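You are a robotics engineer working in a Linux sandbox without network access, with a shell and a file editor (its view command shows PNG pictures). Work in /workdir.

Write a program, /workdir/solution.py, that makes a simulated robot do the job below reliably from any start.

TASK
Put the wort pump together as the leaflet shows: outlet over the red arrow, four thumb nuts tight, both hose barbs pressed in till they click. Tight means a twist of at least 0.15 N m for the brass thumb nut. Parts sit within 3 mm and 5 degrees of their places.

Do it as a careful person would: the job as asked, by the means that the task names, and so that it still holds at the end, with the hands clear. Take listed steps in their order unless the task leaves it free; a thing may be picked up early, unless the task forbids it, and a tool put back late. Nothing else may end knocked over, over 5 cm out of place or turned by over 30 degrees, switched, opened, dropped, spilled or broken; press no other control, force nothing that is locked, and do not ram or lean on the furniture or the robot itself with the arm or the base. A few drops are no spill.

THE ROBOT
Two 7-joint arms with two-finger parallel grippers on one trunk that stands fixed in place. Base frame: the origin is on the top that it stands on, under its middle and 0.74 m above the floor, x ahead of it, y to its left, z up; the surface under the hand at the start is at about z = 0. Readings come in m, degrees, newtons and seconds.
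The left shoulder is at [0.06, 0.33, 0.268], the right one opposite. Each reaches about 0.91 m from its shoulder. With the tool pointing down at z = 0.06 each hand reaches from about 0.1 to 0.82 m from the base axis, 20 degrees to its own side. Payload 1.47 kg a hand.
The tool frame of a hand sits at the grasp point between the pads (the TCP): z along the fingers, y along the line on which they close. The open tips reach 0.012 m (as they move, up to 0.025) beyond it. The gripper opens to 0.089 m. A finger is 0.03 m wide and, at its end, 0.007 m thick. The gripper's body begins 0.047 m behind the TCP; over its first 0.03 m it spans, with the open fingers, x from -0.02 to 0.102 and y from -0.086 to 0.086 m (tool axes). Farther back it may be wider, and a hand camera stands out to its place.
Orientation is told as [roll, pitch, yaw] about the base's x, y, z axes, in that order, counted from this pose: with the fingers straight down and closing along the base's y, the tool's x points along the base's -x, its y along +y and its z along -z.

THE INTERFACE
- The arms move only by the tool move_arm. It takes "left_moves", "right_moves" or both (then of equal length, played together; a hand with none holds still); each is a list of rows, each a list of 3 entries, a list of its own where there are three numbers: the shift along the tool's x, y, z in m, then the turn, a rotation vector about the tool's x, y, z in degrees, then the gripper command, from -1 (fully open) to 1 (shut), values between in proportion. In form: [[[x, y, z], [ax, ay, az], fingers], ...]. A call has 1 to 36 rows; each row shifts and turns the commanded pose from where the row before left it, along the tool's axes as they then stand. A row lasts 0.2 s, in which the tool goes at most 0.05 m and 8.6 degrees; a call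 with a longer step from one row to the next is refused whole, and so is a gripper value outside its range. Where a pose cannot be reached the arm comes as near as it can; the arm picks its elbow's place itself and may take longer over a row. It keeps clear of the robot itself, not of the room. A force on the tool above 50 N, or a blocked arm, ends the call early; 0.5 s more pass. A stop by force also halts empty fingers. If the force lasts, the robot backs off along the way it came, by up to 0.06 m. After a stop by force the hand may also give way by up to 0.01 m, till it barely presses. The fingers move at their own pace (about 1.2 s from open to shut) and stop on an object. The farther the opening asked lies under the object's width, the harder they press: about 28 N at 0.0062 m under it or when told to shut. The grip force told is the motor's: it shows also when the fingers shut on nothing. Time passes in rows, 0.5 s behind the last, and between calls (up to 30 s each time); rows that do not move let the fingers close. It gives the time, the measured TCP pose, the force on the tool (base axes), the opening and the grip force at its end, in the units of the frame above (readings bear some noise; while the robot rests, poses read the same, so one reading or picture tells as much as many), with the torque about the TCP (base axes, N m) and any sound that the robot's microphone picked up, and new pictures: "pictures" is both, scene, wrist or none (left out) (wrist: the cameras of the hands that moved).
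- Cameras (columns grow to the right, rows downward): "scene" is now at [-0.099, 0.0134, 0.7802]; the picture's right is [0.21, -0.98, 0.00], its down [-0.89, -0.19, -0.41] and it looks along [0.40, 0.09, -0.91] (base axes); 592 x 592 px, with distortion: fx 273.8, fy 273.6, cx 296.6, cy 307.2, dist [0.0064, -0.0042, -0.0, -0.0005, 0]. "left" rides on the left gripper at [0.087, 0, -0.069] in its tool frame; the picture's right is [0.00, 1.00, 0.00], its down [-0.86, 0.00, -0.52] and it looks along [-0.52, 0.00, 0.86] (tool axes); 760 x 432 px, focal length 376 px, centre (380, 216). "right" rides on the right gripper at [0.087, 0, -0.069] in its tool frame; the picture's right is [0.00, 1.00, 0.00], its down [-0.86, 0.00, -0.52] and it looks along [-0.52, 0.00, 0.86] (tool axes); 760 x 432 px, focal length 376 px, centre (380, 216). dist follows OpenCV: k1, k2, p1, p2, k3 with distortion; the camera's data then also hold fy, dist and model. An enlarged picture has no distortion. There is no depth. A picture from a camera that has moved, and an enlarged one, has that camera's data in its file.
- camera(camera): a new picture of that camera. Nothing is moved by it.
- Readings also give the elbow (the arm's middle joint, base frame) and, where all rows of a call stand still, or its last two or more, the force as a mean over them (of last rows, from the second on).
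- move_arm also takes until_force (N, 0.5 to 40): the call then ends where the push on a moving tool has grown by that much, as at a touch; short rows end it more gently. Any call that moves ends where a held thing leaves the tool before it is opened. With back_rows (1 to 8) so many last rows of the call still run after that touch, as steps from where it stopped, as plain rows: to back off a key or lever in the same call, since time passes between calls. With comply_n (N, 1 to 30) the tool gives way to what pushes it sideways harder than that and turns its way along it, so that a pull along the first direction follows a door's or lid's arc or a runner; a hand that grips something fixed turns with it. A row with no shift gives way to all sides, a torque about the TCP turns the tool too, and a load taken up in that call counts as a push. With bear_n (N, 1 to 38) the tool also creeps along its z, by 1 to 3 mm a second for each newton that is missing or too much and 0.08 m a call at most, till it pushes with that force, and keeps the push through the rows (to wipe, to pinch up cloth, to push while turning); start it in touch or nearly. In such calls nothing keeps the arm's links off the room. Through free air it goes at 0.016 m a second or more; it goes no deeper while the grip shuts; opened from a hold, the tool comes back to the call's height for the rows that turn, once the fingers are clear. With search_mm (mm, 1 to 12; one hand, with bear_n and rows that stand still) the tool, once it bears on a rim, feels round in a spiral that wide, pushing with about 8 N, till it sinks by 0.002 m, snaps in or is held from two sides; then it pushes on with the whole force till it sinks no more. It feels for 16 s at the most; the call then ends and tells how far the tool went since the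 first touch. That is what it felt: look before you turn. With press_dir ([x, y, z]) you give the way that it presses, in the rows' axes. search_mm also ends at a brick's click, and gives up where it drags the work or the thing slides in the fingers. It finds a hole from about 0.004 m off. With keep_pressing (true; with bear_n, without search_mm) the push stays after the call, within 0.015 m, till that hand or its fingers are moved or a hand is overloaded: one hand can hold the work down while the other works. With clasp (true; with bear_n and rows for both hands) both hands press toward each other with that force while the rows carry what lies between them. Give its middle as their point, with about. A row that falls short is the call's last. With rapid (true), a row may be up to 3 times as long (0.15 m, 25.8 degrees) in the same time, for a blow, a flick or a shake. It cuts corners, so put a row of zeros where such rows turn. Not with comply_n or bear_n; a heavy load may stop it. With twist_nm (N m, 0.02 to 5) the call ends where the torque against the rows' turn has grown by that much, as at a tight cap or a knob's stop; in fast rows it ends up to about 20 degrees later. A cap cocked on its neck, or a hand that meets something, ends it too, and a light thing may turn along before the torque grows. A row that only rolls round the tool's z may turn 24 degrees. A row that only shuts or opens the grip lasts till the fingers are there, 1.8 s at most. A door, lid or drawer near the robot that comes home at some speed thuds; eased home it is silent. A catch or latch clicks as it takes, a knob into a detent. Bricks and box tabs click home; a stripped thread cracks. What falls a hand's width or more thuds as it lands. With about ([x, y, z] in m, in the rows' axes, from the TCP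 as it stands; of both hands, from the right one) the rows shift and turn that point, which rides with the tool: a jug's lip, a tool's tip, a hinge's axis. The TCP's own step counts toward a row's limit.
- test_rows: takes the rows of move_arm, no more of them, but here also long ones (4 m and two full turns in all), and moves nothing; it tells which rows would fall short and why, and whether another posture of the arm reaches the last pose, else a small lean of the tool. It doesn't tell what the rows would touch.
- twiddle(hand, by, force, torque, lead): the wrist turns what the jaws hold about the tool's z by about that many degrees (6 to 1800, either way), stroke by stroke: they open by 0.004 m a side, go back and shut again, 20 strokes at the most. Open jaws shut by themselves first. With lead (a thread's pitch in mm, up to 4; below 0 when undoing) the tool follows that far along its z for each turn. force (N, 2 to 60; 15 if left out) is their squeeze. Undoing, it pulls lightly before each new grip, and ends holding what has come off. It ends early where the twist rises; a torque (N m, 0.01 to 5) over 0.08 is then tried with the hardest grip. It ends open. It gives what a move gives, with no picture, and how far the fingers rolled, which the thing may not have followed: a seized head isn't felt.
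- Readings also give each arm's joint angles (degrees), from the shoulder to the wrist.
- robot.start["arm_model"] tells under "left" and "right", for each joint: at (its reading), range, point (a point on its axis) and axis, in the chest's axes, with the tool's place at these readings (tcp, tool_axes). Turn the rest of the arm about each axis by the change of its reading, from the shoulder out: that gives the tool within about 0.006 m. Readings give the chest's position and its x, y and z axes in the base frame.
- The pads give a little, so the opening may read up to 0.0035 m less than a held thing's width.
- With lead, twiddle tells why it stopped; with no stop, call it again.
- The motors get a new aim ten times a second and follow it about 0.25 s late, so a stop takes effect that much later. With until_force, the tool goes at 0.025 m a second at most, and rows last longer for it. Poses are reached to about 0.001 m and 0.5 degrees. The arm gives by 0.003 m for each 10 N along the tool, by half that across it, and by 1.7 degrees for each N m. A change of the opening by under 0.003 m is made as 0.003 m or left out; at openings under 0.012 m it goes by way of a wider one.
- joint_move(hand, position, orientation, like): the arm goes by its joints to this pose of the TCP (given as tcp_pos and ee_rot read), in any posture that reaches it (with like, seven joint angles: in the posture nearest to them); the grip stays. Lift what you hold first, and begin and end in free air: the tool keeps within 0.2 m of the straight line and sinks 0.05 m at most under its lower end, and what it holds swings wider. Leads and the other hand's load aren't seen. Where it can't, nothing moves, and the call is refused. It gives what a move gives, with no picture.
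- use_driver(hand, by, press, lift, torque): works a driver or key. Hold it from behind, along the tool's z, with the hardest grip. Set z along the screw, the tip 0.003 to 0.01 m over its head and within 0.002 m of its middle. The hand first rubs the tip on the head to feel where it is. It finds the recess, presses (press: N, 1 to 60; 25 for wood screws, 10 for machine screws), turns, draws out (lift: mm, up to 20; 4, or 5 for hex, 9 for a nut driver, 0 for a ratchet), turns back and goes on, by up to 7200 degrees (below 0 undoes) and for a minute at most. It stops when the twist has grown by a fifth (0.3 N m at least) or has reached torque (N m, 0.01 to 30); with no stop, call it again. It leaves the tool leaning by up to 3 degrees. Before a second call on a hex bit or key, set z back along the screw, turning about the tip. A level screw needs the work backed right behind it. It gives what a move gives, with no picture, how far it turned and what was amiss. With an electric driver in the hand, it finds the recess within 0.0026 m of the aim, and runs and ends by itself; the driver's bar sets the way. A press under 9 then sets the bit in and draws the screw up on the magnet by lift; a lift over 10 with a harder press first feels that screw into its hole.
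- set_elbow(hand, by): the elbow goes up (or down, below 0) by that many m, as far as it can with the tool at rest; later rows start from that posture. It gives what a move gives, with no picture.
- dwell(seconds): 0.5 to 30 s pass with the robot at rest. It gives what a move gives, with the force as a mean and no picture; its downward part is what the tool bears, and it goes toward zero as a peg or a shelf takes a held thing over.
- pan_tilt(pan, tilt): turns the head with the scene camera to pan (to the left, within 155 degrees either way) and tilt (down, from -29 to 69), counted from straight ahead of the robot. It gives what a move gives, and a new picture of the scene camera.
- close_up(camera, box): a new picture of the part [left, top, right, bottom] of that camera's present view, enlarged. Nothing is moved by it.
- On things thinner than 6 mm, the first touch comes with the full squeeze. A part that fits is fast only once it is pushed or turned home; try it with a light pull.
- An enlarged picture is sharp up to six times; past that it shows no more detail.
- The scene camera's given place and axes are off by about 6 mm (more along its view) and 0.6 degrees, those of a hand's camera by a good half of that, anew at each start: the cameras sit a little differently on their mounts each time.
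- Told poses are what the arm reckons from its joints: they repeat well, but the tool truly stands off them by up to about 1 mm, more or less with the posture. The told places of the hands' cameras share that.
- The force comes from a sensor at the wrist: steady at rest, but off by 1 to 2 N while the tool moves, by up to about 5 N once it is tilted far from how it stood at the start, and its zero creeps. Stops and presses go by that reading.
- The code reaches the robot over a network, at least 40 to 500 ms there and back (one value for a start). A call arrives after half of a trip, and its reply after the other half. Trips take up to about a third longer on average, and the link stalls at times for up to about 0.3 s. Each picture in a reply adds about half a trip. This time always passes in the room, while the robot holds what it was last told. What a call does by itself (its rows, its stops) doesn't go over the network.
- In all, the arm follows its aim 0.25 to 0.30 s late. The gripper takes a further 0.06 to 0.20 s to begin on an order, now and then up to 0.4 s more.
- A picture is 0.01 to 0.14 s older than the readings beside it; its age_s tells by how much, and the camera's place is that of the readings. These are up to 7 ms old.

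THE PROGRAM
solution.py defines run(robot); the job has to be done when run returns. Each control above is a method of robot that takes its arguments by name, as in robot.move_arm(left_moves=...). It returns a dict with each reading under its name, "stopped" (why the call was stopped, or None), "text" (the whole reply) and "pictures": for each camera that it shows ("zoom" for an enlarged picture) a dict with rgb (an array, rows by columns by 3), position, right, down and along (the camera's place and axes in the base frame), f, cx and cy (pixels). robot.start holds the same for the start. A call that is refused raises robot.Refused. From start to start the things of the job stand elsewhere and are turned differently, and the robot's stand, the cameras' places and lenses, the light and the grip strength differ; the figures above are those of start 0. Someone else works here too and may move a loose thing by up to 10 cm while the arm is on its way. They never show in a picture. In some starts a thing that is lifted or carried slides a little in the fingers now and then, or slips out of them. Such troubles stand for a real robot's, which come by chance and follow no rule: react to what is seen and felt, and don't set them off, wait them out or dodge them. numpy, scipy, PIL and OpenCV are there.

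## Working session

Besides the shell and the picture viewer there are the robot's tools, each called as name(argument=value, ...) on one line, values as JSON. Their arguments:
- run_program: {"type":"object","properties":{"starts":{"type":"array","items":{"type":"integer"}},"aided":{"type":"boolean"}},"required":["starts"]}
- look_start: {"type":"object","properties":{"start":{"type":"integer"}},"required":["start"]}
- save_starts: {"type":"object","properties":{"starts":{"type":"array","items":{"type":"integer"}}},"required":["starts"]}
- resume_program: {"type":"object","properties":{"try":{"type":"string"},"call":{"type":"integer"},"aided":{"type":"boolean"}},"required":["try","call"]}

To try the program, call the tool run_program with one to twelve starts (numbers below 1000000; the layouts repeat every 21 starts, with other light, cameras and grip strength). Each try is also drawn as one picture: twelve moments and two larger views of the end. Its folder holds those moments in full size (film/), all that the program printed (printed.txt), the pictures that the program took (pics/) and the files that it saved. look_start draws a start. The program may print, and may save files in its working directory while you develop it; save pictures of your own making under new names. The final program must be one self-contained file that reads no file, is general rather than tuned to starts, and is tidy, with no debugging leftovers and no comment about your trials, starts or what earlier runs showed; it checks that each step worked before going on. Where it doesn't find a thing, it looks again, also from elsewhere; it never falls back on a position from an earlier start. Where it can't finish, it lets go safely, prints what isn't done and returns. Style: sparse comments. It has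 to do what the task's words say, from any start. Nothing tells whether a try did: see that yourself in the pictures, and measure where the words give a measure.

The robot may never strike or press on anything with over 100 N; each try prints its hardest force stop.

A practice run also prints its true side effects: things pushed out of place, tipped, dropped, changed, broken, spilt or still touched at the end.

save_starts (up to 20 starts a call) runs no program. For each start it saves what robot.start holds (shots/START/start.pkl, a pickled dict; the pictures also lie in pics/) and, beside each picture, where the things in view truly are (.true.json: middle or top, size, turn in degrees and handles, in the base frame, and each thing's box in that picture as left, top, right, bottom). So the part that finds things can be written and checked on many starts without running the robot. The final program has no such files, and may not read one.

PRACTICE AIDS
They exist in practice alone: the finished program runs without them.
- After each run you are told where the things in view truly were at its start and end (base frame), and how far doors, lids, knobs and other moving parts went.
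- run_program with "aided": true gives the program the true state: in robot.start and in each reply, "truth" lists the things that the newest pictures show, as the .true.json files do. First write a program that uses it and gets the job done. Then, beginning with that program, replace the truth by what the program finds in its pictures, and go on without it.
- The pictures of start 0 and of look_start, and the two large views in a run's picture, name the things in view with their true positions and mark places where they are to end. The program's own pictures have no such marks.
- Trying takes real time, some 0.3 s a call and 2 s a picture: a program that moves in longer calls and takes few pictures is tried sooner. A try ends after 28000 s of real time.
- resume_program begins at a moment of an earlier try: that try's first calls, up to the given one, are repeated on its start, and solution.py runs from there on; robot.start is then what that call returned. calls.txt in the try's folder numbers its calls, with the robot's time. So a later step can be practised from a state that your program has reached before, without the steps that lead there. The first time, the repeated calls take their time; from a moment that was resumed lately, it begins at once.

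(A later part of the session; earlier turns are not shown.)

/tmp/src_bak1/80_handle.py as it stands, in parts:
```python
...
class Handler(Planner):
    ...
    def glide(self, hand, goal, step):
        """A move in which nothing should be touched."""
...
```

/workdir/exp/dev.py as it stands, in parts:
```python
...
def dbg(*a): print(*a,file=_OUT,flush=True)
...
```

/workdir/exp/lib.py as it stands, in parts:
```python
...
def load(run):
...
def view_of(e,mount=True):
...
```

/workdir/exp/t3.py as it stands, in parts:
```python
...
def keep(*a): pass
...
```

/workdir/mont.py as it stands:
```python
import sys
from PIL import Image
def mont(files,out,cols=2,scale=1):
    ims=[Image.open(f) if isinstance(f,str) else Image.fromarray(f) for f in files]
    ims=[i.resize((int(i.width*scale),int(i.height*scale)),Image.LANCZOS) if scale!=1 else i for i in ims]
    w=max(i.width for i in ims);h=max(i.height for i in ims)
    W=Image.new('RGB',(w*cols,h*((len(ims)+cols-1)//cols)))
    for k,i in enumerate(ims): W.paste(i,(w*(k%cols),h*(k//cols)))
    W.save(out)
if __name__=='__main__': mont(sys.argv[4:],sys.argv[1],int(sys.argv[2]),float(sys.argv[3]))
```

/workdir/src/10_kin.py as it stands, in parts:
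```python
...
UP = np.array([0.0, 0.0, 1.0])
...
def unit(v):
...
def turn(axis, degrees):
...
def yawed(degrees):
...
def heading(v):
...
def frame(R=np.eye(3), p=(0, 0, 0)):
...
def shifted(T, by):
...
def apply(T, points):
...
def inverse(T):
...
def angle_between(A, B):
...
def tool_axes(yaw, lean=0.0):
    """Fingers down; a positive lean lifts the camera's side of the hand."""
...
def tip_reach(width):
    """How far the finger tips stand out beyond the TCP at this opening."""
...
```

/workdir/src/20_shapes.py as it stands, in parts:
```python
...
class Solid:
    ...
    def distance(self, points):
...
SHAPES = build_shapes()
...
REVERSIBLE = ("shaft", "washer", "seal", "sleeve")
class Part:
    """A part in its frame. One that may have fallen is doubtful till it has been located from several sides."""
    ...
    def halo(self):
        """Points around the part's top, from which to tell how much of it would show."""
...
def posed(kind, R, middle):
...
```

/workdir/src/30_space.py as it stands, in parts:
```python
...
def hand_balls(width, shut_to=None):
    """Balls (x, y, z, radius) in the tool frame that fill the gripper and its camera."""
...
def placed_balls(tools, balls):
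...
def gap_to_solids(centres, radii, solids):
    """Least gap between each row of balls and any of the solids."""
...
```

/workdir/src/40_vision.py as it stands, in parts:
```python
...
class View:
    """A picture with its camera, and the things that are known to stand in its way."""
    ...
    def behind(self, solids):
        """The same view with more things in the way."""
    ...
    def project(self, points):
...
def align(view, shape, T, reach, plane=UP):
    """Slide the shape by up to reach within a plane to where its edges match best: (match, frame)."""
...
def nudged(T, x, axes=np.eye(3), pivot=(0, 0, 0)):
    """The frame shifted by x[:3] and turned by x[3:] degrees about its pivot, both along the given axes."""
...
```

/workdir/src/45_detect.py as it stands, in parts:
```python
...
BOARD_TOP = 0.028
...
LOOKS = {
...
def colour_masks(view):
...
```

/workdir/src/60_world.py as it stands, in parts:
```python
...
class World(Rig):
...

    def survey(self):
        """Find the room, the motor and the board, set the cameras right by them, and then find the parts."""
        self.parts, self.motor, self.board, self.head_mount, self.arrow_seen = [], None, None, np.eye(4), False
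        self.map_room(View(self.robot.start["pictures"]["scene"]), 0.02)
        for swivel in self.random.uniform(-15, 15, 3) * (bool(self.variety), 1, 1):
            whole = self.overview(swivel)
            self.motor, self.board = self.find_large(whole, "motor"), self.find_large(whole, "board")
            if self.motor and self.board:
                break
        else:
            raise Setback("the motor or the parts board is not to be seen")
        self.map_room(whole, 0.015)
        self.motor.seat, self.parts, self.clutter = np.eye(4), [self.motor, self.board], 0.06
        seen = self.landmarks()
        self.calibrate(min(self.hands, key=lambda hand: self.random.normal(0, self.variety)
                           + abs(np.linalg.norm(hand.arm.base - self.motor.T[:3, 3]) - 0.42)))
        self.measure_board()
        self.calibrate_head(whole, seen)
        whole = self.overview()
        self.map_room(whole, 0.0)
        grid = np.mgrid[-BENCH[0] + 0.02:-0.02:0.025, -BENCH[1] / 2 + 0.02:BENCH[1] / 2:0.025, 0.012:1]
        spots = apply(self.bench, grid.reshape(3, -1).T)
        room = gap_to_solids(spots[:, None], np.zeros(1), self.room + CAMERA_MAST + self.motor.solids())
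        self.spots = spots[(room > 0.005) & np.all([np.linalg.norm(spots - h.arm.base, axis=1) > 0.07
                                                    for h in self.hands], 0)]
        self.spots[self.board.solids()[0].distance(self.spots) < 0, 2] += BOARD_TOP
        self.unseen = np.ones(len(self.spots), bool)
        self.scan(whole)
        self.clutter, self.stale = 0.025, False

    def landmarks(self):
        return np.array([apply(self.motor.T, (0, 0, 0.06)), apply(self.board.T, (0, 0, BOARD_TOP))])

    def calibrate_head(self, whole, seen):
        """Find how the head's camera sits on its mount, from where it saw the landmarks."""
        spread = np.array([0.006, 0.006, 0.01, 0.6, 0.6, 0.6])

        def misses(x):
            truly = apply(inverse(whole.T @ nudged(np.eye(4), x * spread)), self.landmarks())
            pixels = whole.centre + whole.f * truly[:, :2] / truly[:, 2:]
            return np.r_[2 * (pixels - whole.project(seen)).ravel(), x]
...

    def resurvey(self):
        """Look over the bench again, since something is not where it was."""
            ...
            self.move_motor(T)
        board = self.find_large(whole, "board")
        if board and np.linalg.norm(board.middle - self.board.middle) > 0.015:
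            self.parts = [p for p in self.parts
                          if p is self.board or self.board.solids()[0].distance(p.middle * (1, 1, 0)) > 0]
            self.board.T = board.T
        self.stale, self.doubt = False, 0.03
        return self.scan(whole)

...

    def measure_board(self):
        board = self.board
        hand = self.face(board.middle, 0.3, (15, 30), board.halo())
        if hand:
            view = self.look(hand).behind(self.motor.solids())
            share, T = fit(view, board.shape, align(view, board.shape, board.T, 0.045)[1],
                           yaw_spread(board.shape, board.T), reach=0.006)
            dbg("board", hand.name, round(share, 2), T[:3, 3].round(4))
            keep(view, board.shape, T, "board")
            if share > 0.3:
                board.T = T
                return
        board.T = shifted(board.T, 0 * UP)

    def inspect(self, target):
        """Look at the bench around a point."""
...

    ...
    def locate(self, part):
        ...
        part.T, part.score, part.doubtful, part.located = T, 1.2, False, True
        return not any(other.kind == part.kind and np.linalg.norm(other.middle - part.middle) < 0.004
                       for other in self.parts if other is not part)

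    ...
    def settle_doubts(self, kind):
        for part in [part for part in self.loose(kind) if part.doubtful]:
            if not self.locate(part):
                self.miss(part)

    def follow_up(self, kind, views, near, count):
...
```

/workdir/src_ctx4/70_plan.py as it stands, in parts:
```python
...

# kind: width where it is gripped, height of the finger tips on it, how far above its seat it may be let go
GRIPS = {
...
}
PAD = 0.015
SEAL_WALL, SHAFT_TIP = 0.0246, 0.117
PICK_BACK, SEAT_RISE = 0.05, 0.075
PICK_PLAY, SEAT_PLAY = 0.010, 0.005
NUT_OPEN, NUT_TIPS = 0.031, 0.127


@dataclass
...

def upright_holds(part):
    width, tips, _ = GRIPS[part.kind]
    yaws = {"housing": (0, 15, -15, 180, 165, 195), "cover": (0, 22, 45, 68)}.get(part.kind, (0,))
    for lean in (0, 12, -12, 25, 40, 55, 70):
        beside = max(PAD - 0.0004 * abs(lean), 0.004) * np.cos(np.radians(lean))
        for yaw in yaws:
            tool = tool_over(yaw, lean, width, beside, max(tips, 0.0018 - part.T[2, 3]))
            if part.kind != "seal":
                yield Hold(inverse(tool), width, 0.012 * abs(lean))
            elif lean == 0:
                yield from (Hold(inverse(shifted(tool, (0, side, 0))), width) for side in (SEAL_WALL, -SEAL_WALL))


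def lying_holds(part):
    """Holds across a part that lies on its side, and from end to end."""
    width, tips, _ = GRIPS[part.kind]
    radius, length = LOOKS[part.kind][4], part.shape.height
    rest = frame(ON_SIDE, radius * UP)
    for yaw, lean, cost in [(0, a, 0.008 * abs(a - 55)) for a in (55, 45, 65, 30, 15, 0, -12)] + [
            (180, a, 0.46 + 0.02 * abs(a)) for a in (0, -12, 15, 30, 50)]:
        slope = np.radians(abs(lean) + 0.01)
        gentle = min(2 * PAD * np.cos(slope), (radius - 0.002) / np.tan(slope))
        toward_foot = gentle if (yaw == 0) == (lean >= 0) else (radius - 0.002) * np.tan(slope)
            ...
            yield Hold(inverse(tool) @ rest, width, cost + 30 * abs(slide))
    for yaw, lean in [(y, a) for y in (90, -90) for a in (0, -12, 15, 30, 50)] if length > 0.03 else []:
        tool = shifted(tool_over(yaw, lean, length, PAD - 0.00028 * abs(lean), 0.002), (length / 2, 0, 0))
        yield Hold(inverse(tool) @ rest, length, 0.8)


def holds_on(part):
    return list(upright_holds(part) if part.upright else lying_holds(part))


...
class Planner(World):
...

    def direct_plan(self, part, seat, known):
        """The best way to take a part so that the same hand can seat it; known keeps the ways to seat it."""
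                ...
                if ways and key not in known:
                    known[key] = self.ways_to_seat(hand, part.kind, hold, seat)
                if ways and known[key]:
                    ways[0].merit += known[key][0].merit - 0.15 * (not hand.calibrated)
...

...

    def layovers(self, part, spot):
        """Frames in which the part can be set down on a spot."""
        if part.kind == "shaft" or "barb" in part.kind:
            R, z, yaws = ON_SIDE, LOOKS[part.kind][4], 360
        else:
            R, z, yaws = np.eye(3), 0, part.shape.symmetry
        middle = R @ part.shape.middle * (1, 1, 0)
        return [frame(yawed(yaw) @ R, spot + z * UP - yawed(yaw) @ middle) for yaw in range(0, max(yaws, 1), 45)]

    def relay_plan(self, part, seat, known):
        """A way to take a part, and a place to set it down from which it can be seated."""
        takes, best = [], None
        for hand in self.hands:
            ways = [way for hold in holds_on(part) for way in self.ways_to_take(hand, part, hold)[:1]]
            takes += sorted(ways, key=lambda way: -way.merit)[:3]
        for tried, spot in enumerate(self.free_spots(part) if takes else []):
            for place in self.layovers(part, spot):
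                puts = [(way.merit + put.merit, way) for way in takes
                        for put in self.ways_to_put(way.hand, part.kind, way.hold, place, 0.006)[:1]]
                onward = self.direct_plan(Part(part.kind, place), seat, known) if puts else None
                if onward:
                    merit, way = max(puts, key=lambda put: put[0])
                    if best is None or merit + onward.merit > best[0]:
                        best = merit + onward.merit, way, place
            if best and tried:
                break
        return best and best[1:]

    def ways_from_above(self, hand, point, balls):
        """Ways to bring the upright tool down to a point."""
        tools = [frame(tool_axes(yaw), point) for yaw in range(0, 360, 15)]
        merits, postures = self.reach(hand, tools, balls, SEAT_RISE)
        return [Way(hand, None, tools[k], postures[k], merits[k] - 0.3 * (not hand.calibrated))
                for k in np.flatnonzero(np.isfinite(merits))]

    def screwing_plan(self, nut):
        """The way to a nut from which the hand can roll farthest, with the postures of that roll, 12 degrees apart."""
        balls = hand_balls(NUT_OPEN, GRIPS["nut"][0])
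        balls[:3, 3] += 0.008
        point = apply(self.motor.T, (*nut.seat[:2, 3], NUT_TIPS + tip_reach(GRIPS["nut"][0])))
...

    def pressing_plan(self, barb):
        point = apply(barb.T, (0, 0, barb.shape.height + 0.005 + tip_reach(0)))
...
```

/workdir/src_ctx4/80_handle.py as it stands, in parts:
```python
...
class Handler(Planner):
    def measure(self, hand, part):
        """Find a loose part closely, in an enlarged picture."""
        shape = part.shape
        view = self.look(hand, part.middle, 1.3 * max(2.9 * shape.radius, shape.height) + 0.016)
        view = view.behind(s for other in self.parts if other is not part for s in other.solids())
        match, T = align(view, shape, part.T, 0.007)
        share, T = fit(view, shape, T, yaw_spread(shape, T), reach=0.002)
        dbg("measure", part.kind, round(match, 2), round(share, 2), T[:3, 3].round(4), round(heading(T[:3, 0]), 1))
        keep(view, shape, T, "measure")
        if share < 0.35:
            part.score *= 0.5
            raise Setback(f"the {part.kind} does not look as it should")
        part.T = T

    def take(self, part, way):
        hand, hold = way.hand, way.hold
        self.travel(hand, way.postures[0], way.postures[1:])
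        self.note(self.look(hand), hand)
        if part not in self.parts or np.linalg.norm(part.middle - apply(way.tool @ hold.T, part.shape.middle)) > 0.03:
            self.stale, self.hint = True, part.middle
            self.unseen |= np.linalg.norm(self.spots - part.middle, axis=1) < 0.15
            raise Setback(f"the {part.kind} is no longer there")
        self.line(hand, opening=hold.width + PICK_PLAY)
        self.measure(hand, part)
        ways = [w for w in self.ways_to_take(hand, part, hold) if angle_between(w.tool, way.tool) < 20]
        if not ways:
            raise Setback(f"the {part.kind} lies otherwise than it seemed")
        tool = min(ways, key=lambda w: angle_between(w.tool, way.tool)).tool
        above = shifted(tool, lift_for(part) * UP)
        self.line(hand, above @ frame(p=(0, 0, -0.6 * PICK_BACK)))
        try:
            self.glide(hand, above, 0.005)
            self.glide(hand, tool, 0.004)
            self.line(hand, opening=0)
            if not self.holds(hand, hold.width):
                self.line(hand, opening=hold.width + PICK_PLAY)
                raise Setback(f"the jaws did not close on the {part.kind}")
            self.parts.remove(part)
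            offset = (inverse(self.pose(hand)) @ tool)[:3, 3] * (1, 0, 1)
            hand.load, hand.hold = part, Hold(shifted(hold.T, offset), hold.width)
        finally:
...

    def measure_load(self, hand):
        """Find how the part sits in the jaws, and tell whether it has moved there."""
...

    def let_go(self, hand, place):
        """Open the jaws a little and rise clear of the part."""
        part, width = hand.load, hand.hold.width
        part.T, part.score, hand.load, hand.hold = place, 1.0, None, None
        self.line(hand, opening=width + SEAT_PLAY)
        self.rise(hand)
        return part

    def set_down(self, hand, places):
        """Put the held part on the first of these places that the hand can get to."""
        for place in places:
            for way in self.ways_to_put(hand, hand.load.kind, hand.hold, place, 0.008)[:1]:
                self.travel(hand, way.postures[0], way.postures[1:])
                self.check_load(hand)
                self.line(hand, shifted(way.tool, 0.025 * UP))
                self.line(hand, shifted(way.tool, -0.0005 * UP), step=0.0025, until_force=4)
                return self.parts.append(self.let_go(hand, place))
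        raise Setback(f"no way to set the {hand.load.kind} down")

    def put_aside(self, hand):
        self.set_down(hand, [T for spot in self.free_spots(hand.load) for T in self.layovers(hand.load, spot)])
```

```bash
cd /workdir && python - <<'EOF'
p='src/60_world.py'; s=open(p).read()
def rep(a,b):
    global s
    assert s.count(a)==1,(s.count(a),a)
    s=s.replace(a,b)
a=s.index("    def survey(self):"); b=s.index("    def resurvey(self):")
s=s[:a]+'''    def survey(self):
        """Find the room, the motor and the board, set the cameras right by them, and then find the parts."""
        self.parts, self.clutter, self.head_mount, self.arrow_seen = [], 0.15, np.eye(4), False
        self.map_room(View(self.robot.start["pictures"]["scene"]), 0.015)
        whole = self.overview(self.random.uniform(-15, 15) if self.variety else 0)
        self.map_room(whole, 0.015)
        self.motor, self.board = self.find_large(whole, "motor"), self.find_large(whole, "board")
        if not (self.motor and self.board):
            raise Setback("the motor or the parts board is not to be seen")
        self.motor.seat, self.parts, self.clutter = np.eye(4), [self.motor, self.board], 0.06
        seen = self.landmarks()
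        self.calibrate(min(self.hands, key=lambda hand: self.random.normal(0, self.variety)
                           + abs(np.linalg.norm(hand.arm.base - self.motor.T[:3, 3]) - 0.42)))
        self.calibrate_head(whole, seen if self.measure_board() else seen[:1])
        whole = self.overview()
        self.map_room(whole, 0.0)
        self.find_board(whole)
        grid = np.mgrid[-BENCH[0] + 0.02:-0.02:0.025, -BENCH[1] / 2 + 0.02:BENCH[1] / 2:0.025, 0.012:1]
        spots = apply(self.bench, grid.reshape(3, -1).T)
        room = gap_to_solids(spots[:, None], np.zeros(1), self.room + CAMERA_MAST + self.motor.solids())
        self.spots = spots[(room > 0.005) & np.all([np.linalg.norm(spots - h.arm.base, axis=1) > 0.07
                                                    for h in self.hands], 0)]
        self.spots[self.board.solids()[0].distance(self.spots) < 0, 2] += BOARD_TOP
        self.unseen = np.ones(len(self.spots), bool)
        self.scan(whole)
        self.clutter, self.stale = 0.025, False

    def landmarks(self):
        return np.array([apply(self.motor.T, (0, 0, 0.06)), apply(self.board.T, (0, 0, BOARD_TOP))])

    def calibrate_head(self, whole, seen):
        """Find how the head's camera sits on its mount, from where it saw the landmarks."""
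        spread = np.array([0.006, 0.006, 0.01, 0.6, 0.6, 0.6])

        def misses(x):
            truly = apply(inverse(whole.T @ nudged(np.eye(4), x * spread)), self.landmarks()[:len(seen)])
            pixels = whole.centre + whole.f * truly[:, :2] / truly[:, 2:]
            return np.r_[2 * (pixels - whole.project(seen)).ravel(), x]

        x = least_squares(misses, np.zeros(6)).x
        dbg("head", (seen - self.landmarks()[:len(seen)]).round(3).tolist(), x.round(1), misses(x)[:-6].round(1))
        self.head_mount = nudged(np.eye(4), x * spread)

    def find_board(self, whole):
        board = self.find_large(whole, "board")
        dbg("board again", board and (board.middle - self.board.middle).round(3))
        if board and np.linalg.norm(board.middle - self.board.middle) > 0.008:
            self.parts = [p for p in self.parts
                          if p is self.board or self.board.solids()[0].distance(p.middle * (1, 1, 0)) > 0]
            self.board.T = board.T

'''+s[b:]
rep('''        board = self.find_large(whole, "board")
        if board and np.linalg.norm(board.middle - self.board.middle) > 0.015:
            self.parts = [p for p in self.parts
                          if p is self.board or self.board.solids()[0].distance(p.middle * (1, 1, 0)) > 0]
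            self.board.T = board.T
        self.stale''','''        self.find_board(whole)
        self.stale''')
a=s.index("    def measure_board(self):"); b=s.index("    def inspect(self")
s=s[:a]+'''    def measure_board(self):
        """Find the board closely, and tell whether that worked."""
        board = self.board
        hand = self.face(board.middle, 0.3, (15, 30), board.halo())
        if hand:
            view = self.look(hand).behind(self.motor.solids())
            share, T = fit(view, board.shape, align(view, board.shape, board.T, 0.045)[1],
                           yaw_spread(board.shape, board.T), reach=0.006)
            dbg("board", hand.name, round(share, 2), T[:3, 3].round(4))
            keep(view, board.shape, T, "board")
            if share > 0.3:
                board.T = T
        return hand and share > 0.3

'''+s[b:]
rep("part.middle) < 0.004\n","part.middle) < 0.011\n")
rep('''            if not self.locate(part):
                self.miss(part)
''','''            if not self.locate(part) and (part.score < 0.6 or self.variety < 0.12):
                self.miss(part)
            part.doubtful = False
''')
open(p,'w').write(s)

p='src/70_plan.py'; s=open(p).read()
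a=s.index("# kind: width"); b=s.index("PAD = 0.015")
s=s[:a]+'''# kind: width where it is gripped, height of the finger tips on it, least and most height from which it is let go
GRIPS = {
    "housing": (0.058, 0.030, 0.0, 0.0),
    "shaft": (0.008, 0.040, 0.005, 0.006),
    "washer": (0.022, 0.0003, 0.0, 0.038),
    "impeller": (0.040, 0.0095, 0.0, 0.03),
    "seal": (0.0087, 0.0022, 0.0, 0.0055),
    "sleeve": (0.014, 0.004, 0.0, 0.018),
    "cover": (0.024, 0.011, 0.0, 0.0),
    "nut": (0.0224, 0.005, 0.0, 0.001),
    "red barb": (0.022, 0.0135, 0.0, 0.005),
    "blue barb": (0.022, 0.0135, 0.0, 0.005),
}
'''+s[b:]
rep("SEAL_WALL, SHAFT_TIP = 0.0246, 0.117","SEAL_WALL, SHAFT_TIP, STUD_TIP = 0.0246, 0.117, 0.131")
a=s.index("def upright_holds(part):"); b=s.index("def lying_holds(part):")
s=s[:a]+'''def upright_holds(part):
    """Holds from the part's top, with the finger tips as low as its thin rim needs and the ground allows."""
    width, tips = GRIPS[part.kind][:2]
    thin = part.kind in ("washer", "impeller")
    on_pedestal = part.kind == "washer" and abs(part.T[2, 3] - LOOKS["washer"][3]) < 0.002
    ground = -0.005 if on_pedestal else 0.0003 if part.kind == "washer" else 0.0018
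    yaws = {"housing": (0, 15, -15, 180, 165, 195), "cover": (0, 22, 45, 68)}.get(part.kind, (0,))
    leaning = [(lean, max(PAD - 0.0004 * abs(lean), 0.004) * np.cos(np.radians(lean)), 0.012 * abs(lean))
               for lean in (0, 12, -12, 25, 40, 55, 70)]
    for lean, beside, cost in leaning + [(0, PAD + side, 0.35) for side in (0.009, -0.009) if width < 0.03]:
        beside = min(beside, 0.006) if thin and lean else beside
        corner = tips - thin * beside * np.tan(np.radians(abs(lean)))
        cost += 150 * max(ground - corner, 0) * (part.kind == "washer")
        for yaw in yaws:
            tool = tool_over(yaw, lean, width, beside, max(corner, ground))
            if part.kind != "seal":
                yield Hold(inverse(tool), width, cost)
            elif cost == 0:
                yield from (Hold(inverse(shifted(tool, (0, side, 0))), width) for side in (SEAL_WALL, -SEAL_WALL))


'''+s[b:]
rep("    width, tips, _ = GRIPS[part.kind]\n    radius","    width, tips = GRIPS[part.kind][:2]\n    radius")
rep('''    for yaw, lean in [(y, a) for y in (90, -90) for a in (0, -12, 15, 30, 50)] if length > 0.03 else []:
        tool = shifted(tool_over(yaw, lean, length, PAD - 0.00028 * abs(lean), 0.002), (length / 2, 0, 0))
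        yield Hold(inverse(tool) @ rest, length, 0.8)
''','''    for yaw in (90, -90):
        for lean, beside in [(a, PAD - 0.00028 * abs(a)) for a in (0, -12, 15, 30, 50)] + [(0, 0.004), (0, 0.026)]:
            tool = shifted(tool_over(yaw, lean, length, beside, 0.002), (length / 2, 0, 0))
            yield Hold(inverse(tool) @ rest, length, 0.8 + 0.2 * (beside != PAD))
''')
a=s.index("def holds_on(part):"); b=s.index("    def direct_plan(self")
s=s[:a]+'''def slanting_holds(part):
    """Holds across a round part, from whatever side of it is up."""
    width, tips = GRIPS[part.kind][:2]
    grip = UP * (part.shape.height / 2 if part.kind == "shaft" else tips + 0.005)
    for lean in [a for a in range(-165, 181, 15) if abs(abs(a) - part.tilt) < 58]:
        R = tool_axes(0, lean)
        for beside in (0, 0.009, -0.009):
            tool = frame(R, grip - R @ (beside, 0, tip_reach(width) - 0.005))
            yield Hold(inverse(tool), width, 0.6 + 0.004 * abs(abs(lean) - part.tilt) + 10 * abs(beside))


def holds_on(part):
    if part.tilt < 20 or part.kind in ("housing", "cover", "seal", "washer"):
        return list(upright_holds(part))
    if abs(part.tilt - 90) < 8 and LOOKS[part.kind][4]:
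        return list(lying_holds(part))
    return list(slanting_holds(part)) + list(upright_holds(part)) * (part.tilt < 90)


def spins(kind, T):
    """Frames in which a part looks and rests just as in this one, for jaws that close about level."""
    shape = SHAPES[kind]
    slanted = abs(T[2, 2]) < 0.85 and not shape.symmetry
    frames = [T @ frame(yawed(a)) for a in range(0, 360, 180 if slanted else shape.symmetry or 15)]
    return frames + [F @ frame(turn((1, 0, 0), 180), UP * shape.height) for F in frames if slanted and kind in REVERSIBLE]


class Planner(World):
    def lift_for(self, part, hold):
        """How far a part has to rise to come free."""
        if part.bottom > 0.05:
            return max(STUD_TIP + 0.004 - part.bottom, 0.018)
        if part.tilt < 20 and part.kind == "shaft":
            return 0.03
        return 0.006 if part.tilt < 20 and hold.lean > 30 else 0.018

    def ways_to_take(self, hand, part, hold):
        """Ways to take the part with this hold, the best first."""
        tools, lift = np.array([T @ inverse(hold.T) for T in spins(part.kind, part.T)]), self.lift_for(part, hold)
        balls = hand_balls(hold.width + PICK_PLAY, hold.width)
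        merits, postures = self.reach(hand, tools, balls, lift, PICK_BACK, part)
        way_out = part.middle + lift * UP - PICK_BACK * np.array([0, 0.4, 0.7, 1])[:, None] * tools[:, None, :3, 2]
        room = [gap_to_solids(way_out[:, k], np.array([part.shape.radius]), self.around(part))
                for k in (slice(0, 1), slice(1, 4))]
        merits -= 0.6 * (room[1] < np.minimum(room[0], 0) - 0.001) + 9 * (tools[:, 2, 2] > -0.2)
        return [Way(hand, hold, tools[k], postures[k], merits[k] - hold.cost)
                for k in np.argsort(-merits) if merits[k] > -5]

    def takes(self, part):
        """Each hand's best few ways to take a part, whatever is to become of it."""
        best = []
        for hand in self.hands:
            ways = [way for hold in holds_on(part) for way in self.ways_to_take(hand, part, hold)[:1]]
            best += sorted(ways, key=lambda way: -way.merit)[:3 if part.tilt < 100 else 12]
        return best

    def ways_to_put(self, hand, kind, hold, place, least, most):
        """Ways to bring a part with this hold as near above a place as the fingers can go, within these heights."""
        balls = hand_balls(hold.width + SEAT_PLAY, hold.width)
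        tools = np.array([shifted(T @ inverse(hold.T), least * UP) for T in spins(kind, place)])
        drops, solids = np.full(len(tools), least), self.solids() + [TABLE]
        while True:
            lacking = 0.0008 - gap_to_solids(placed_balls(tools, balls), balls[:, 3], solids)
            rise = np.minimum(np.maximum(lacking, 0.0005) * (lacking > 0), most - drops)
            if rise.max() < 1e-6:
                break
            tools[:, 2, 3] += rise
            drops += rise
        merits, postures = self.reach(hand, tools, balls, SEAT_RISE - drops.min())
        merits -= 25 * (drops - drops.min())
        return [Way(hand, hold, tools[k], postures[k], merits[k], drops[k])
                for k in np.argsort(-merits) if np.isfinite(merits[k])]

    def ways_to_seat(self, hand, kind, hold, seat):
        width, _, least, most = GRIPS[kind]
        if hold.width != width or hold.lean > 95:
            return []
        most = min(most, SHAFT_TIP - 0.0015 - seat[2, 3]) if kind == "washer" else most
        return self.ways_to_put(hand, kind, hold, self.motor.T @ seat, least, most)

'''+s[b:]
rep('''                    known[key] = self.ways_to_seat(hand, part.kind, hold, seat)
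''','''                    with self.without(part):
                        known[key] = self.ways_to_seat(hand, part.kind, hold, seat)
''')
a=s.index("    def layovers(self"); b=s.index("    def ways_from_above(self")
s=s[:a]+'''    def layovers(self, part, spot):
        """Frames in which the part can be set down on a spot. One that is upside down is laid on its side first."""
        R, yaws = np.eye(3), part.shape.symmetry
        if part.kind == "shaft" or "barb" in part.kind or part.tilt > 75 and part.kind in ("nut", "sleeve"):
            R, yaws = ON_SIDE, 360
        elif part.kind == "impeller" and part.tilt > 100:
            R, yaws = turn((0, 1, 0), 58), 360
        middle = spot - UP * Part(part.kind, posed(part.kind, R, np.zeros(3))).bottom
        return [posed(part.kind, yawed(yaw) @ R, middle) for yaw in range(0, max(yaws, 1), 45)]

    def relay_plan(self, part, seat, known):
        """A way to take a part, and a place to set it down from which it can be seated."""
        takes, best = self.takes(part), None
        with self.without(part):
            for tried, spot in enumerate(self.free_spots(part) if takes else []):
                for place in self.layovers(part, spot):
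                    puts = [(way.merit + put.merit, way) for way in takes
                            for put in self.ways_to_put(way.hand, part.kind, way.hold, place, 0.0, 0.006)[:1]]
                    onward = self.direct_plan(Part(part.kind, place), seat, known) if puts else None
                    if onward:
                        merit, way = max(puts, key=lambda put: put[0])
                        if best is None or merit + onward.merit > best[0]:
                            best = merit + onward.merit, way, place
                if best and tried:
                    break
        return best and best[1:]

    def clearing_plan(self, part):
        """A loose part that keeps the hands from this one, and a way to take it."""
        others = [other for other in self.parts if other.seat is None and other not in (part, self.board)]
        for other in sorted(others, key=lambda other: np.linalg.norm(other.middle - part.middle))[:3]:
            with self.without(other):
                freed = self.takes(part)
            ways = self.takes(other) if freed else []
            if ways:
                return other, max(ways, key=lambda way: way.merit)
        return None

'''+s[b:]
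open(p,'w').write(s)
EOF
sed -n '/def direct_plan/,/def layovers/p' src/70_plan.py
```

```text
    def direct_plan(self, part, seat, known):
        """The best way to take a part so that the same hand can seat it; known keeps the ways to seat it."""
        best = None
        for hold in sorted(holds_on(part), key=lambda hold: hold.cost):
            for hand in self.hands if best is None or best.merit < 1.7 - hold.cost else []:
                key = hand.name, hold.T.round(4).tobytes()
                ways = self.ways_to_take(hand, part, hold) if known.get(key, True) else []
                if ways and key not in known:
                    with self.without(part):
                        known[key] = self.ways_to_seat(hand, part.kind, hold, seat)
                if ways and known[key]:
                    ways[0].merit += known[key][0].merit - 0.15 * (not hand.calibrated)
                    best = ways[0] if best is None or ways[0].merit > best.merit else best
        return best

    def free_spots(self, part):
        """Places on the bench with room for the part, well apart, the handiest for both arms first."""
        spots = self.spots[~self.unseen] * (1, 1, 0)
        room = gap_to_solids(spots[:, None] + 0.01 * UP, np.zeros(1), self.solids())
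        reaches = np.array([np.linalg.norm(spots - hand.arm.base, axis=1) for hand in self.hands])
        inner = np.abs(apply(inverse(self.bench), spots)[:, :2] + (BENCH[0] / 2, 0)) < np.array(BENCH) / 2 - 0.08
        merit = (3 * np.minimum(room, 0.08) - np.abs(reaches - 0.45).max(0)
                 - 0.5 * np.linalg.norm(spots - self.motor.T[:3, 3], axis=1))
        chosen = []
        for k in np.argsort(-merit):
            if (len(chosen) < 12 and inner[k].all() and room[k] > 1.8 * part.shape.radius + 0.02
                    and all(np.linalg.norm(spots[k] - spot) > 0.07 for spot in chosen)):
                chosen.append(spots[k])
        return chosen

    def layovers(self, part, spot):
```

```bash
cd /workdir && python - <<'EOF'
p='src/70_plan.py'; s=open(p).read()
def rep(a,b):
    global s
    assert s.count(a)==1,(s.count(a),a)
    s=s.replace(a,b)
rep('''        room = [gap_to_solids(way_out[:, k], np.array([part.shape.radius]), self.around(part))
                for k in (slice(0, 1), slice(1, 4))]
        merits -= 0.6 * (room[1] < np.minimum(room[0], 0) - 0.001) + 9 * (tools[:, 2, 2] > -0.2)
''','''        room = gap_to_solids(way_out.reshape(-1, 1, 3), np.array([part.shape.radius]), self.around(part)).reshape(-1, 4)
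        merits -= 0.6 * (room.min(1) < np.minimum(room[:, 0], 0) - 0.001) + 9 * (tools[:, 2, 2] > -0.2)
''')
rep("[:3 if part.tilt < 100 else 12]","[:3 if part.tilt < 100 else None]")
rep("abs(abs(a) - part.tilt) < 58]","abs(abs(a) - part.tilt) < 62]")
rep("turn((0, 1, 0), 58), 360","turn((0, 1, 0), 70), 360")
rep('''    def pressing_plan(self, barb):''','''    def nipping_plan(self, lean):
        """The way to the shaft's tip on which the jaws close along its lean."""
        point = apply(self.motor.T, (0, 0, NIP_TIPS + tip_reach(GRIPS["shaft"][0])))
        ways = [way for hand in self.hands for way in self.ways_from_above(hand, point, hand_balls(NIP_OPEN, 0.008))]
        if not ways:
            raise Setback("no way to the shaft's tip")
        return max(ways, key=lambda way: way.merit + abs(way.tool[:3, 1] @ unit(lean)))

    def pressing_plan(self, barb):''')
rep("NUT_OPEN, NUT_TIPS = 0.031, 0.127\n","NUT_OPEN, NUT_TIPS = 0.031, 0.127\nNIP_OPEN, NIP_TIPS = 0.02, 0.1128\n")
open(p,'w').write(s)

p='src/80_handle.py'; s=open(p).read()
a=s.index("    def measure(self, hand, part):"); b=s.index("    def measure_load(self")
s=s[:a]+'''    def measure(self, hand, part):
        """Find a loose part closely, in an enlarged picture."""
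        shape = part.shape
        view = self.look(hand, part.middle, 1.3 * max(2.9 * shape.radius, shape.height) + 0.016).behind(self.around(part))
        match, T = align(view, shape, part.T, 0.008)
        if shape.symmetry == 360:
            mask = colour_masks(view)[LOOKS[part.kind][0]][0]
            trials = [align(view, shape, T @ frame(yawed(yaw)), 0.003) for yaw in range(0, 360, 90)]
            match, T = max(trials, key=lambda trial: trial[0] * overlap(view, Part(part.kind, trial[1]), mask) ** 2)
        share, T = fit(view, shape, T, yaw_spread(shape, T), reach=0.002)
        dbg("measure", part.kind, round(match, 2), round(share, 2), T[:3, 3].round(4), round(heading(T[:3, 0]), 1))
        keep(view, shape, T, "measure")
        if share < 0.35:
            part.score, part.doubtful = 0.5 * part.score, True
            raise Setback(f"the {part.kind} does not look as it should")
        part.T, part.located = T, True

    def take(self, part, way):
        hand, hold = way.hand, way.hold
        self.travel(hand, way.postures[0], way.postures[1:])
        self.note(self.look(hand), hand)
        if part not in self.parts or np.linalg.norm(part.middle - apply(way.tool @ hold.T, part.shape.middle)) > 0.03:
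            raise Setback(f"the {part.kind} is no longer there")
        self.line(hand, opening=hold.width + PICK_PLAY)
        self.measure(hand, part)
        ways = [w for w in self.ways_to_take(hand, part, hold) if angle_between(w.tool, way.tool) < 20]
        if not ways:
            raise Setback(f"the {part.kind} lies otherwise than it seemed")
        tool = min(ways, key=lambda w: angle_between(w.tool, way.tool)).tool
        above = shifted(tool, self.lift_for(part, hold) * UP)
        self.line(hand, above @ frame(p=(0, 0, -0.6 * PICK_BACK)))
        part.doubtful = True
        try:
            self.glide(hand, above, 0.005)
            self.glide(hand, shifted(tool, -0.0008 * UP * (part.kind == "washer")), 0.004, touch=0.002)
            self.grip(hand, part, hold)
            if self.line(hand, above, step=0.006, until_force=14)["stopped"]:
                self.check_load(hand)
                hand.load = hand.hold = None
                self.parts.append(part)
                raise Setback(f"the {part.kind} does not come free")
        finally:
            if not hand.load:
                self.line(hand, opening=hold.width + PICK_PLAY)
                self.line(hand, above, step=0.008)
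            self.line(hand, above @ frame(p=(0, 0, -PICK_BACK)), step=0.015)
        self.check_load(hand)

    def grip(self, hand, part, hold):
        self.line(hand, opening=0)
        if not self.holds(hand, hold.width):
            self.dead_ends.append(hand.aim)
            raise Setback(f"the jaws did not close on the {part.kind}")
        self.parts.remove(part)
        middle = part.shape.middle
        offset = (apply(inverse(self.pose(hand)), part.middle) - apply(hold.T, middle)) * (1, 0, 1)
        hand.load, hand.hold = part, Hold(shifted(hold.T, offset), hold.width)

'''+s[b:]
a=s.index("    def let_go(self")
s=s[:a]+'''    def let_go(self, hand, place):
        """Open the jaws a little and rise clear of the part."""
        part, width, hand.load, hand.hold = Part(hand.load.kind, place, 1.0), hand.hold.width, None, None
        self.line(hand, opening=width + SEAT_PLAY)
        self.rise(hand)
        return part

    def set_down(self, hand, places):
        """Put the held part on the first of these places that the hand can get to."""
        for place in places:
            for way in self.ways_to_put(hand, hand.load.kind, hand.hold, place, 0.0, 0.008)[:1]:
                self.travel(hand, way.postures[0], way.postures[1:])
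                self.line(hand, shifted(way.tool, 0.025 * UP), step=0.02)
                self.line(hand, shifted(way.tool, -0.0005 * UP), step=0.0025, until_force=4)
                self.check_load(hand)
                part = self.let_go(hand, place)
                part.doubtful = hand.hold is None and 20 < part.tilt < 85
                self.fallen.add(part.kind)
                return self.parts.append(part)
        raise Setback(f"no way to set the {hand.load.kind} down")

    def put_aside(self, hand):
        part = hand.load
        self.set_down(hand, [T for spot in self.free_spots(part) for T in self.layovers(part, spot)])
'''
s=s.replace("part.doubtful = hand.hold is None and 20 < part.tilt < 85","part.doubtful = 20 < part.tilt < 85")
open(p,'w').write(s)
EOF
python - <<'EOF'
exec(open('/workdir/exp/lib.py').read())
def dbg(*a): pass
def keep(*a): pass
# confirm data: edge match and colour share by height, for every confirm view of batch A
import collections
for run in ['024_start106','024_start110','024_start113','024_start116','024_start114']:
    L=load(run)
    for n,e in enumerate(L['log']):
        fits=[f for f in e.get('fits',[]) if f['tag']=='confirm']
        if not fits: continue
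        f=fits[0]; z=round(f['T'][2,3]*1000)
        if abs(z-83)>2.5: continue
        v=view_of(e); bl=[]
        for nm,d in f['blockers']:
            o=globals()[nm].__new__(globals()[nm]); o.__dict__.update(d); bl.append(o)
        v.blockers=bl; m=colour_masks(v)['orange'][0]
        H=np.arange(0,0.024,0.004)
        print(run,n+1,[round(align(v,SHAPES['impeller'],shifted(f['T'],h*UP),0)[0],2) for h in H],[round(overlap(v,Part('impeller',shifted(f['T'],h*UP)),m),2) for h in H],[round(m[silhouette(v,Part('impeller',shifted(f['T'],h*UP)).solids())].mean(),2) for h in H])
EOF
```

```text
024_start106 115 [0.36, 0.31, 0.39, 0.59, 0.45, 0.28] [np.float64(0.53), np.float64(0.55), np.float64(0.55), np.float64(0.55), np.float64(0.53), np.float64(0.5)] [np.float64(0.41), np.float64(0.42), np.float64(0.43), np.float64(0.44), np.float64(0.43), np.float64(0.4)]
024_start106 117 [0.31, 0.33, 0.36, 0.59, 0.48, 0.29] [np.float64(0.72), np.float64(0.72), np.float64(0.7), np.float64(0.67), np.float64(0.61), np.float64(0.54)] [np.float64(0.59), np.float64(0.6), np.float64(0.6), np.float64(0.58), np.float64(0.54), np.float64(0.49)]
024_start110 132 [0.16, 0.15, 0.23, 0.52, 0.36, 0.25] [np.float64(0.92), np.float64(0.87), np.float64(0.83), np.float64(0.78), np.float64(0.7), np.float64(0.61)] [np.float64(0.72), np.float64(0.73), np.float64(0.72), np.float64(0.7), np.float64(0.64), np.float64(0.58)]
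024_start110 134 [0.38, 0.43, 0.46, 0.56, 0.44, 0.37] [np.float64(0.93), np.float64(0.88), np.float64(0.82), np.float64(0.76), np.float64(0.68), np.float64(0.61)] [np.float64(0.8), np.float64(0.78), np.float64(0.75), np.float64(0.71), np.float64(0.65), np.float64(0.59)]
024_start113 123 [0.38, 0.25, 0.48, 0.59, 0.38, 0.23] [np.float64(0.57), np.float64(0.59), np.float64(0.61), np.float64(0.62), np.float64(0.62), np.float64(0.59)] [np.float64(0.37), np.float64(0.41), np.float64(0.45), np.float64(0.47), np.float64(0.46), np.float64(0.44)]
024_start113 125 [0.47, 0.3, 0.44, 0.61, 0.49, 0.34] [np.float64(0.9), np.float64(0.9), np.float64(0.88), np.float64(0.88), np.float64(0.85), np.float64(0.78)] [np.float64(0.78), np.float64(0.8), np.float64(0.81), np.float64(0.81), np.float64(0.79), np.float64(0.74)]
024_start116 152 [0.37, 0.28, 0.39, 0.57, 0.4, 0.22] [np.float64(0.92), np.float64(0.91), np.float64(0.88), np.float64(0.85), np.float64(0.78), np.float64(0.68)] [np.float64(0.72), np.float64(0.75), np.float64(0.76), np.float64(0.75), np.float64(0.71), np.float64(0.64)]
024_start116 154 [0.44, 0.36, 0.48, 0.65, 0.55, 0.33] [np.float64(0.93), np.float64(0.92), np.float64(0.89), np.float64(0.86), np.float64(0.8), np.float64(0.72)] [np.float64(0.8), np.float64(0.82), np.float64(0.82), np.float64(0.8), np.float64(0.76), np.float64(0.7)]
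024_start114 114 [0.45, 0.3, 0.38, 0.58, 0.47, 0.32] [np.float64(0.94), np.float64(0.94), np.float64(0.93), np.float64(0.92), np.float64(0.86), np.float64(0.75)] [np.float64(0.76), np.float64(0.79), np.float64(0.82), np.float64(0.83), np.float64(0.79), np.float64(0.73)]
024_start114 116 [0.49, 0.37, 0.46, 0.61, 0.45, 0.32] [np.float64(0.93), np.float64(0.93), np.float64(0.93), np.float64(0.93), np.float64(0.89), np.float64(0.81)] [np.float64(0.81), np.float64(0.83), np.float64(0.83), np.float64(0.83), np.float64(0.81), np.float64(0.75)]
```

```bash
cd /workdir && python mont.py pics/conf.png 3 0.6 runs/024_start106/ov/115_confirm.jpg runs/024_start110/ov/132_confirm.jpg runs/024_start113/ov/123_confirm.jpg runs/024_start113/ov/125_confirm.jpg runs/024_start116/ov/152_confirm.jpg runs/024_start114/ov/114_confirm.jpg
```

```text
(no output)
```

View /workdir/pics/conf.png

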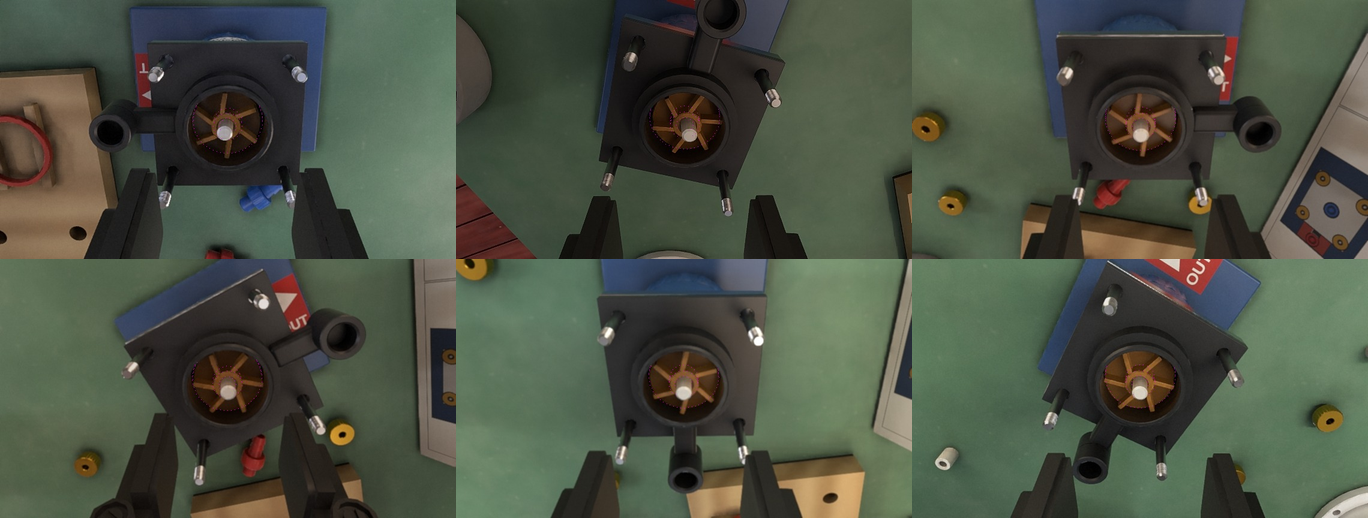

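```bash
cd /workdir && cat runs/024_start*/out.txt | grep '^confirm' | python -c "
import sys,numpy as np,collections
D=collections.defaultdict(list)
for l in sys.stdin:
    k,v=l[8:].split(' [',1); v=np.array(eval('['+v)); D[k+str(len(v))].append((v[:2].max(),v[2:].max(),int(v.argmax())))
for k,r in D.items():
    r=np.array(r); print(k,len(r),'seat',np.sort(r[:,0])[:6],'margin',np.sort(r[:,0]-r[:,1])[:6].round(2))
"
```

```text
housing24 12 seat [0.62 0.65 0.69 0.7  0.71 0.72] margin [0.1  0.13 0.13 0.14 0.15 0.16]
shaft8 11 seat [0.65 0.66 0.68 0.71 0.72 0.74] margin [0.07 0.07 0.09 0.1  0.11 0.11]
washer22 8 seat [0.42 0.57 0.6  0.62 0.62 0.64] margin [0.03 0.11 0.12 0.13 0.14 0.16]
impeller20 16 seat [0.18 0.36 0.36 0.37 0.38 0.38] margin [-0.34 -0.23 -0.23 -0.22 -0.21 -0.21]
washer8 7 seat [0.8  0.83 0.85 0.86 0.87 0.88] margin [0.03 0.04 0.12 0.17 0.2  0.3 ]
seal5 7 seat [0.93 0.96 0.97 0.97 0.97 0.98] margin [0.07 0.1  0.12 0.13 0.16 0.17]
sleeve21 26 seat [0.57 0.58 0.59 0.59 0.6  0.6 ] margin [0.03 0.11 0.11 0.12 0.13 0.13]
cover12 4 seat [0.72 0.77 0.78 0.83] margin [0.08 0.13 0.18 0.18]
nut8 14 seat [0.06 0.35 0.77 0.79 0.8  0.81] margin [0.03 0.04 0.04 0.07 0.07 0.12]
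```

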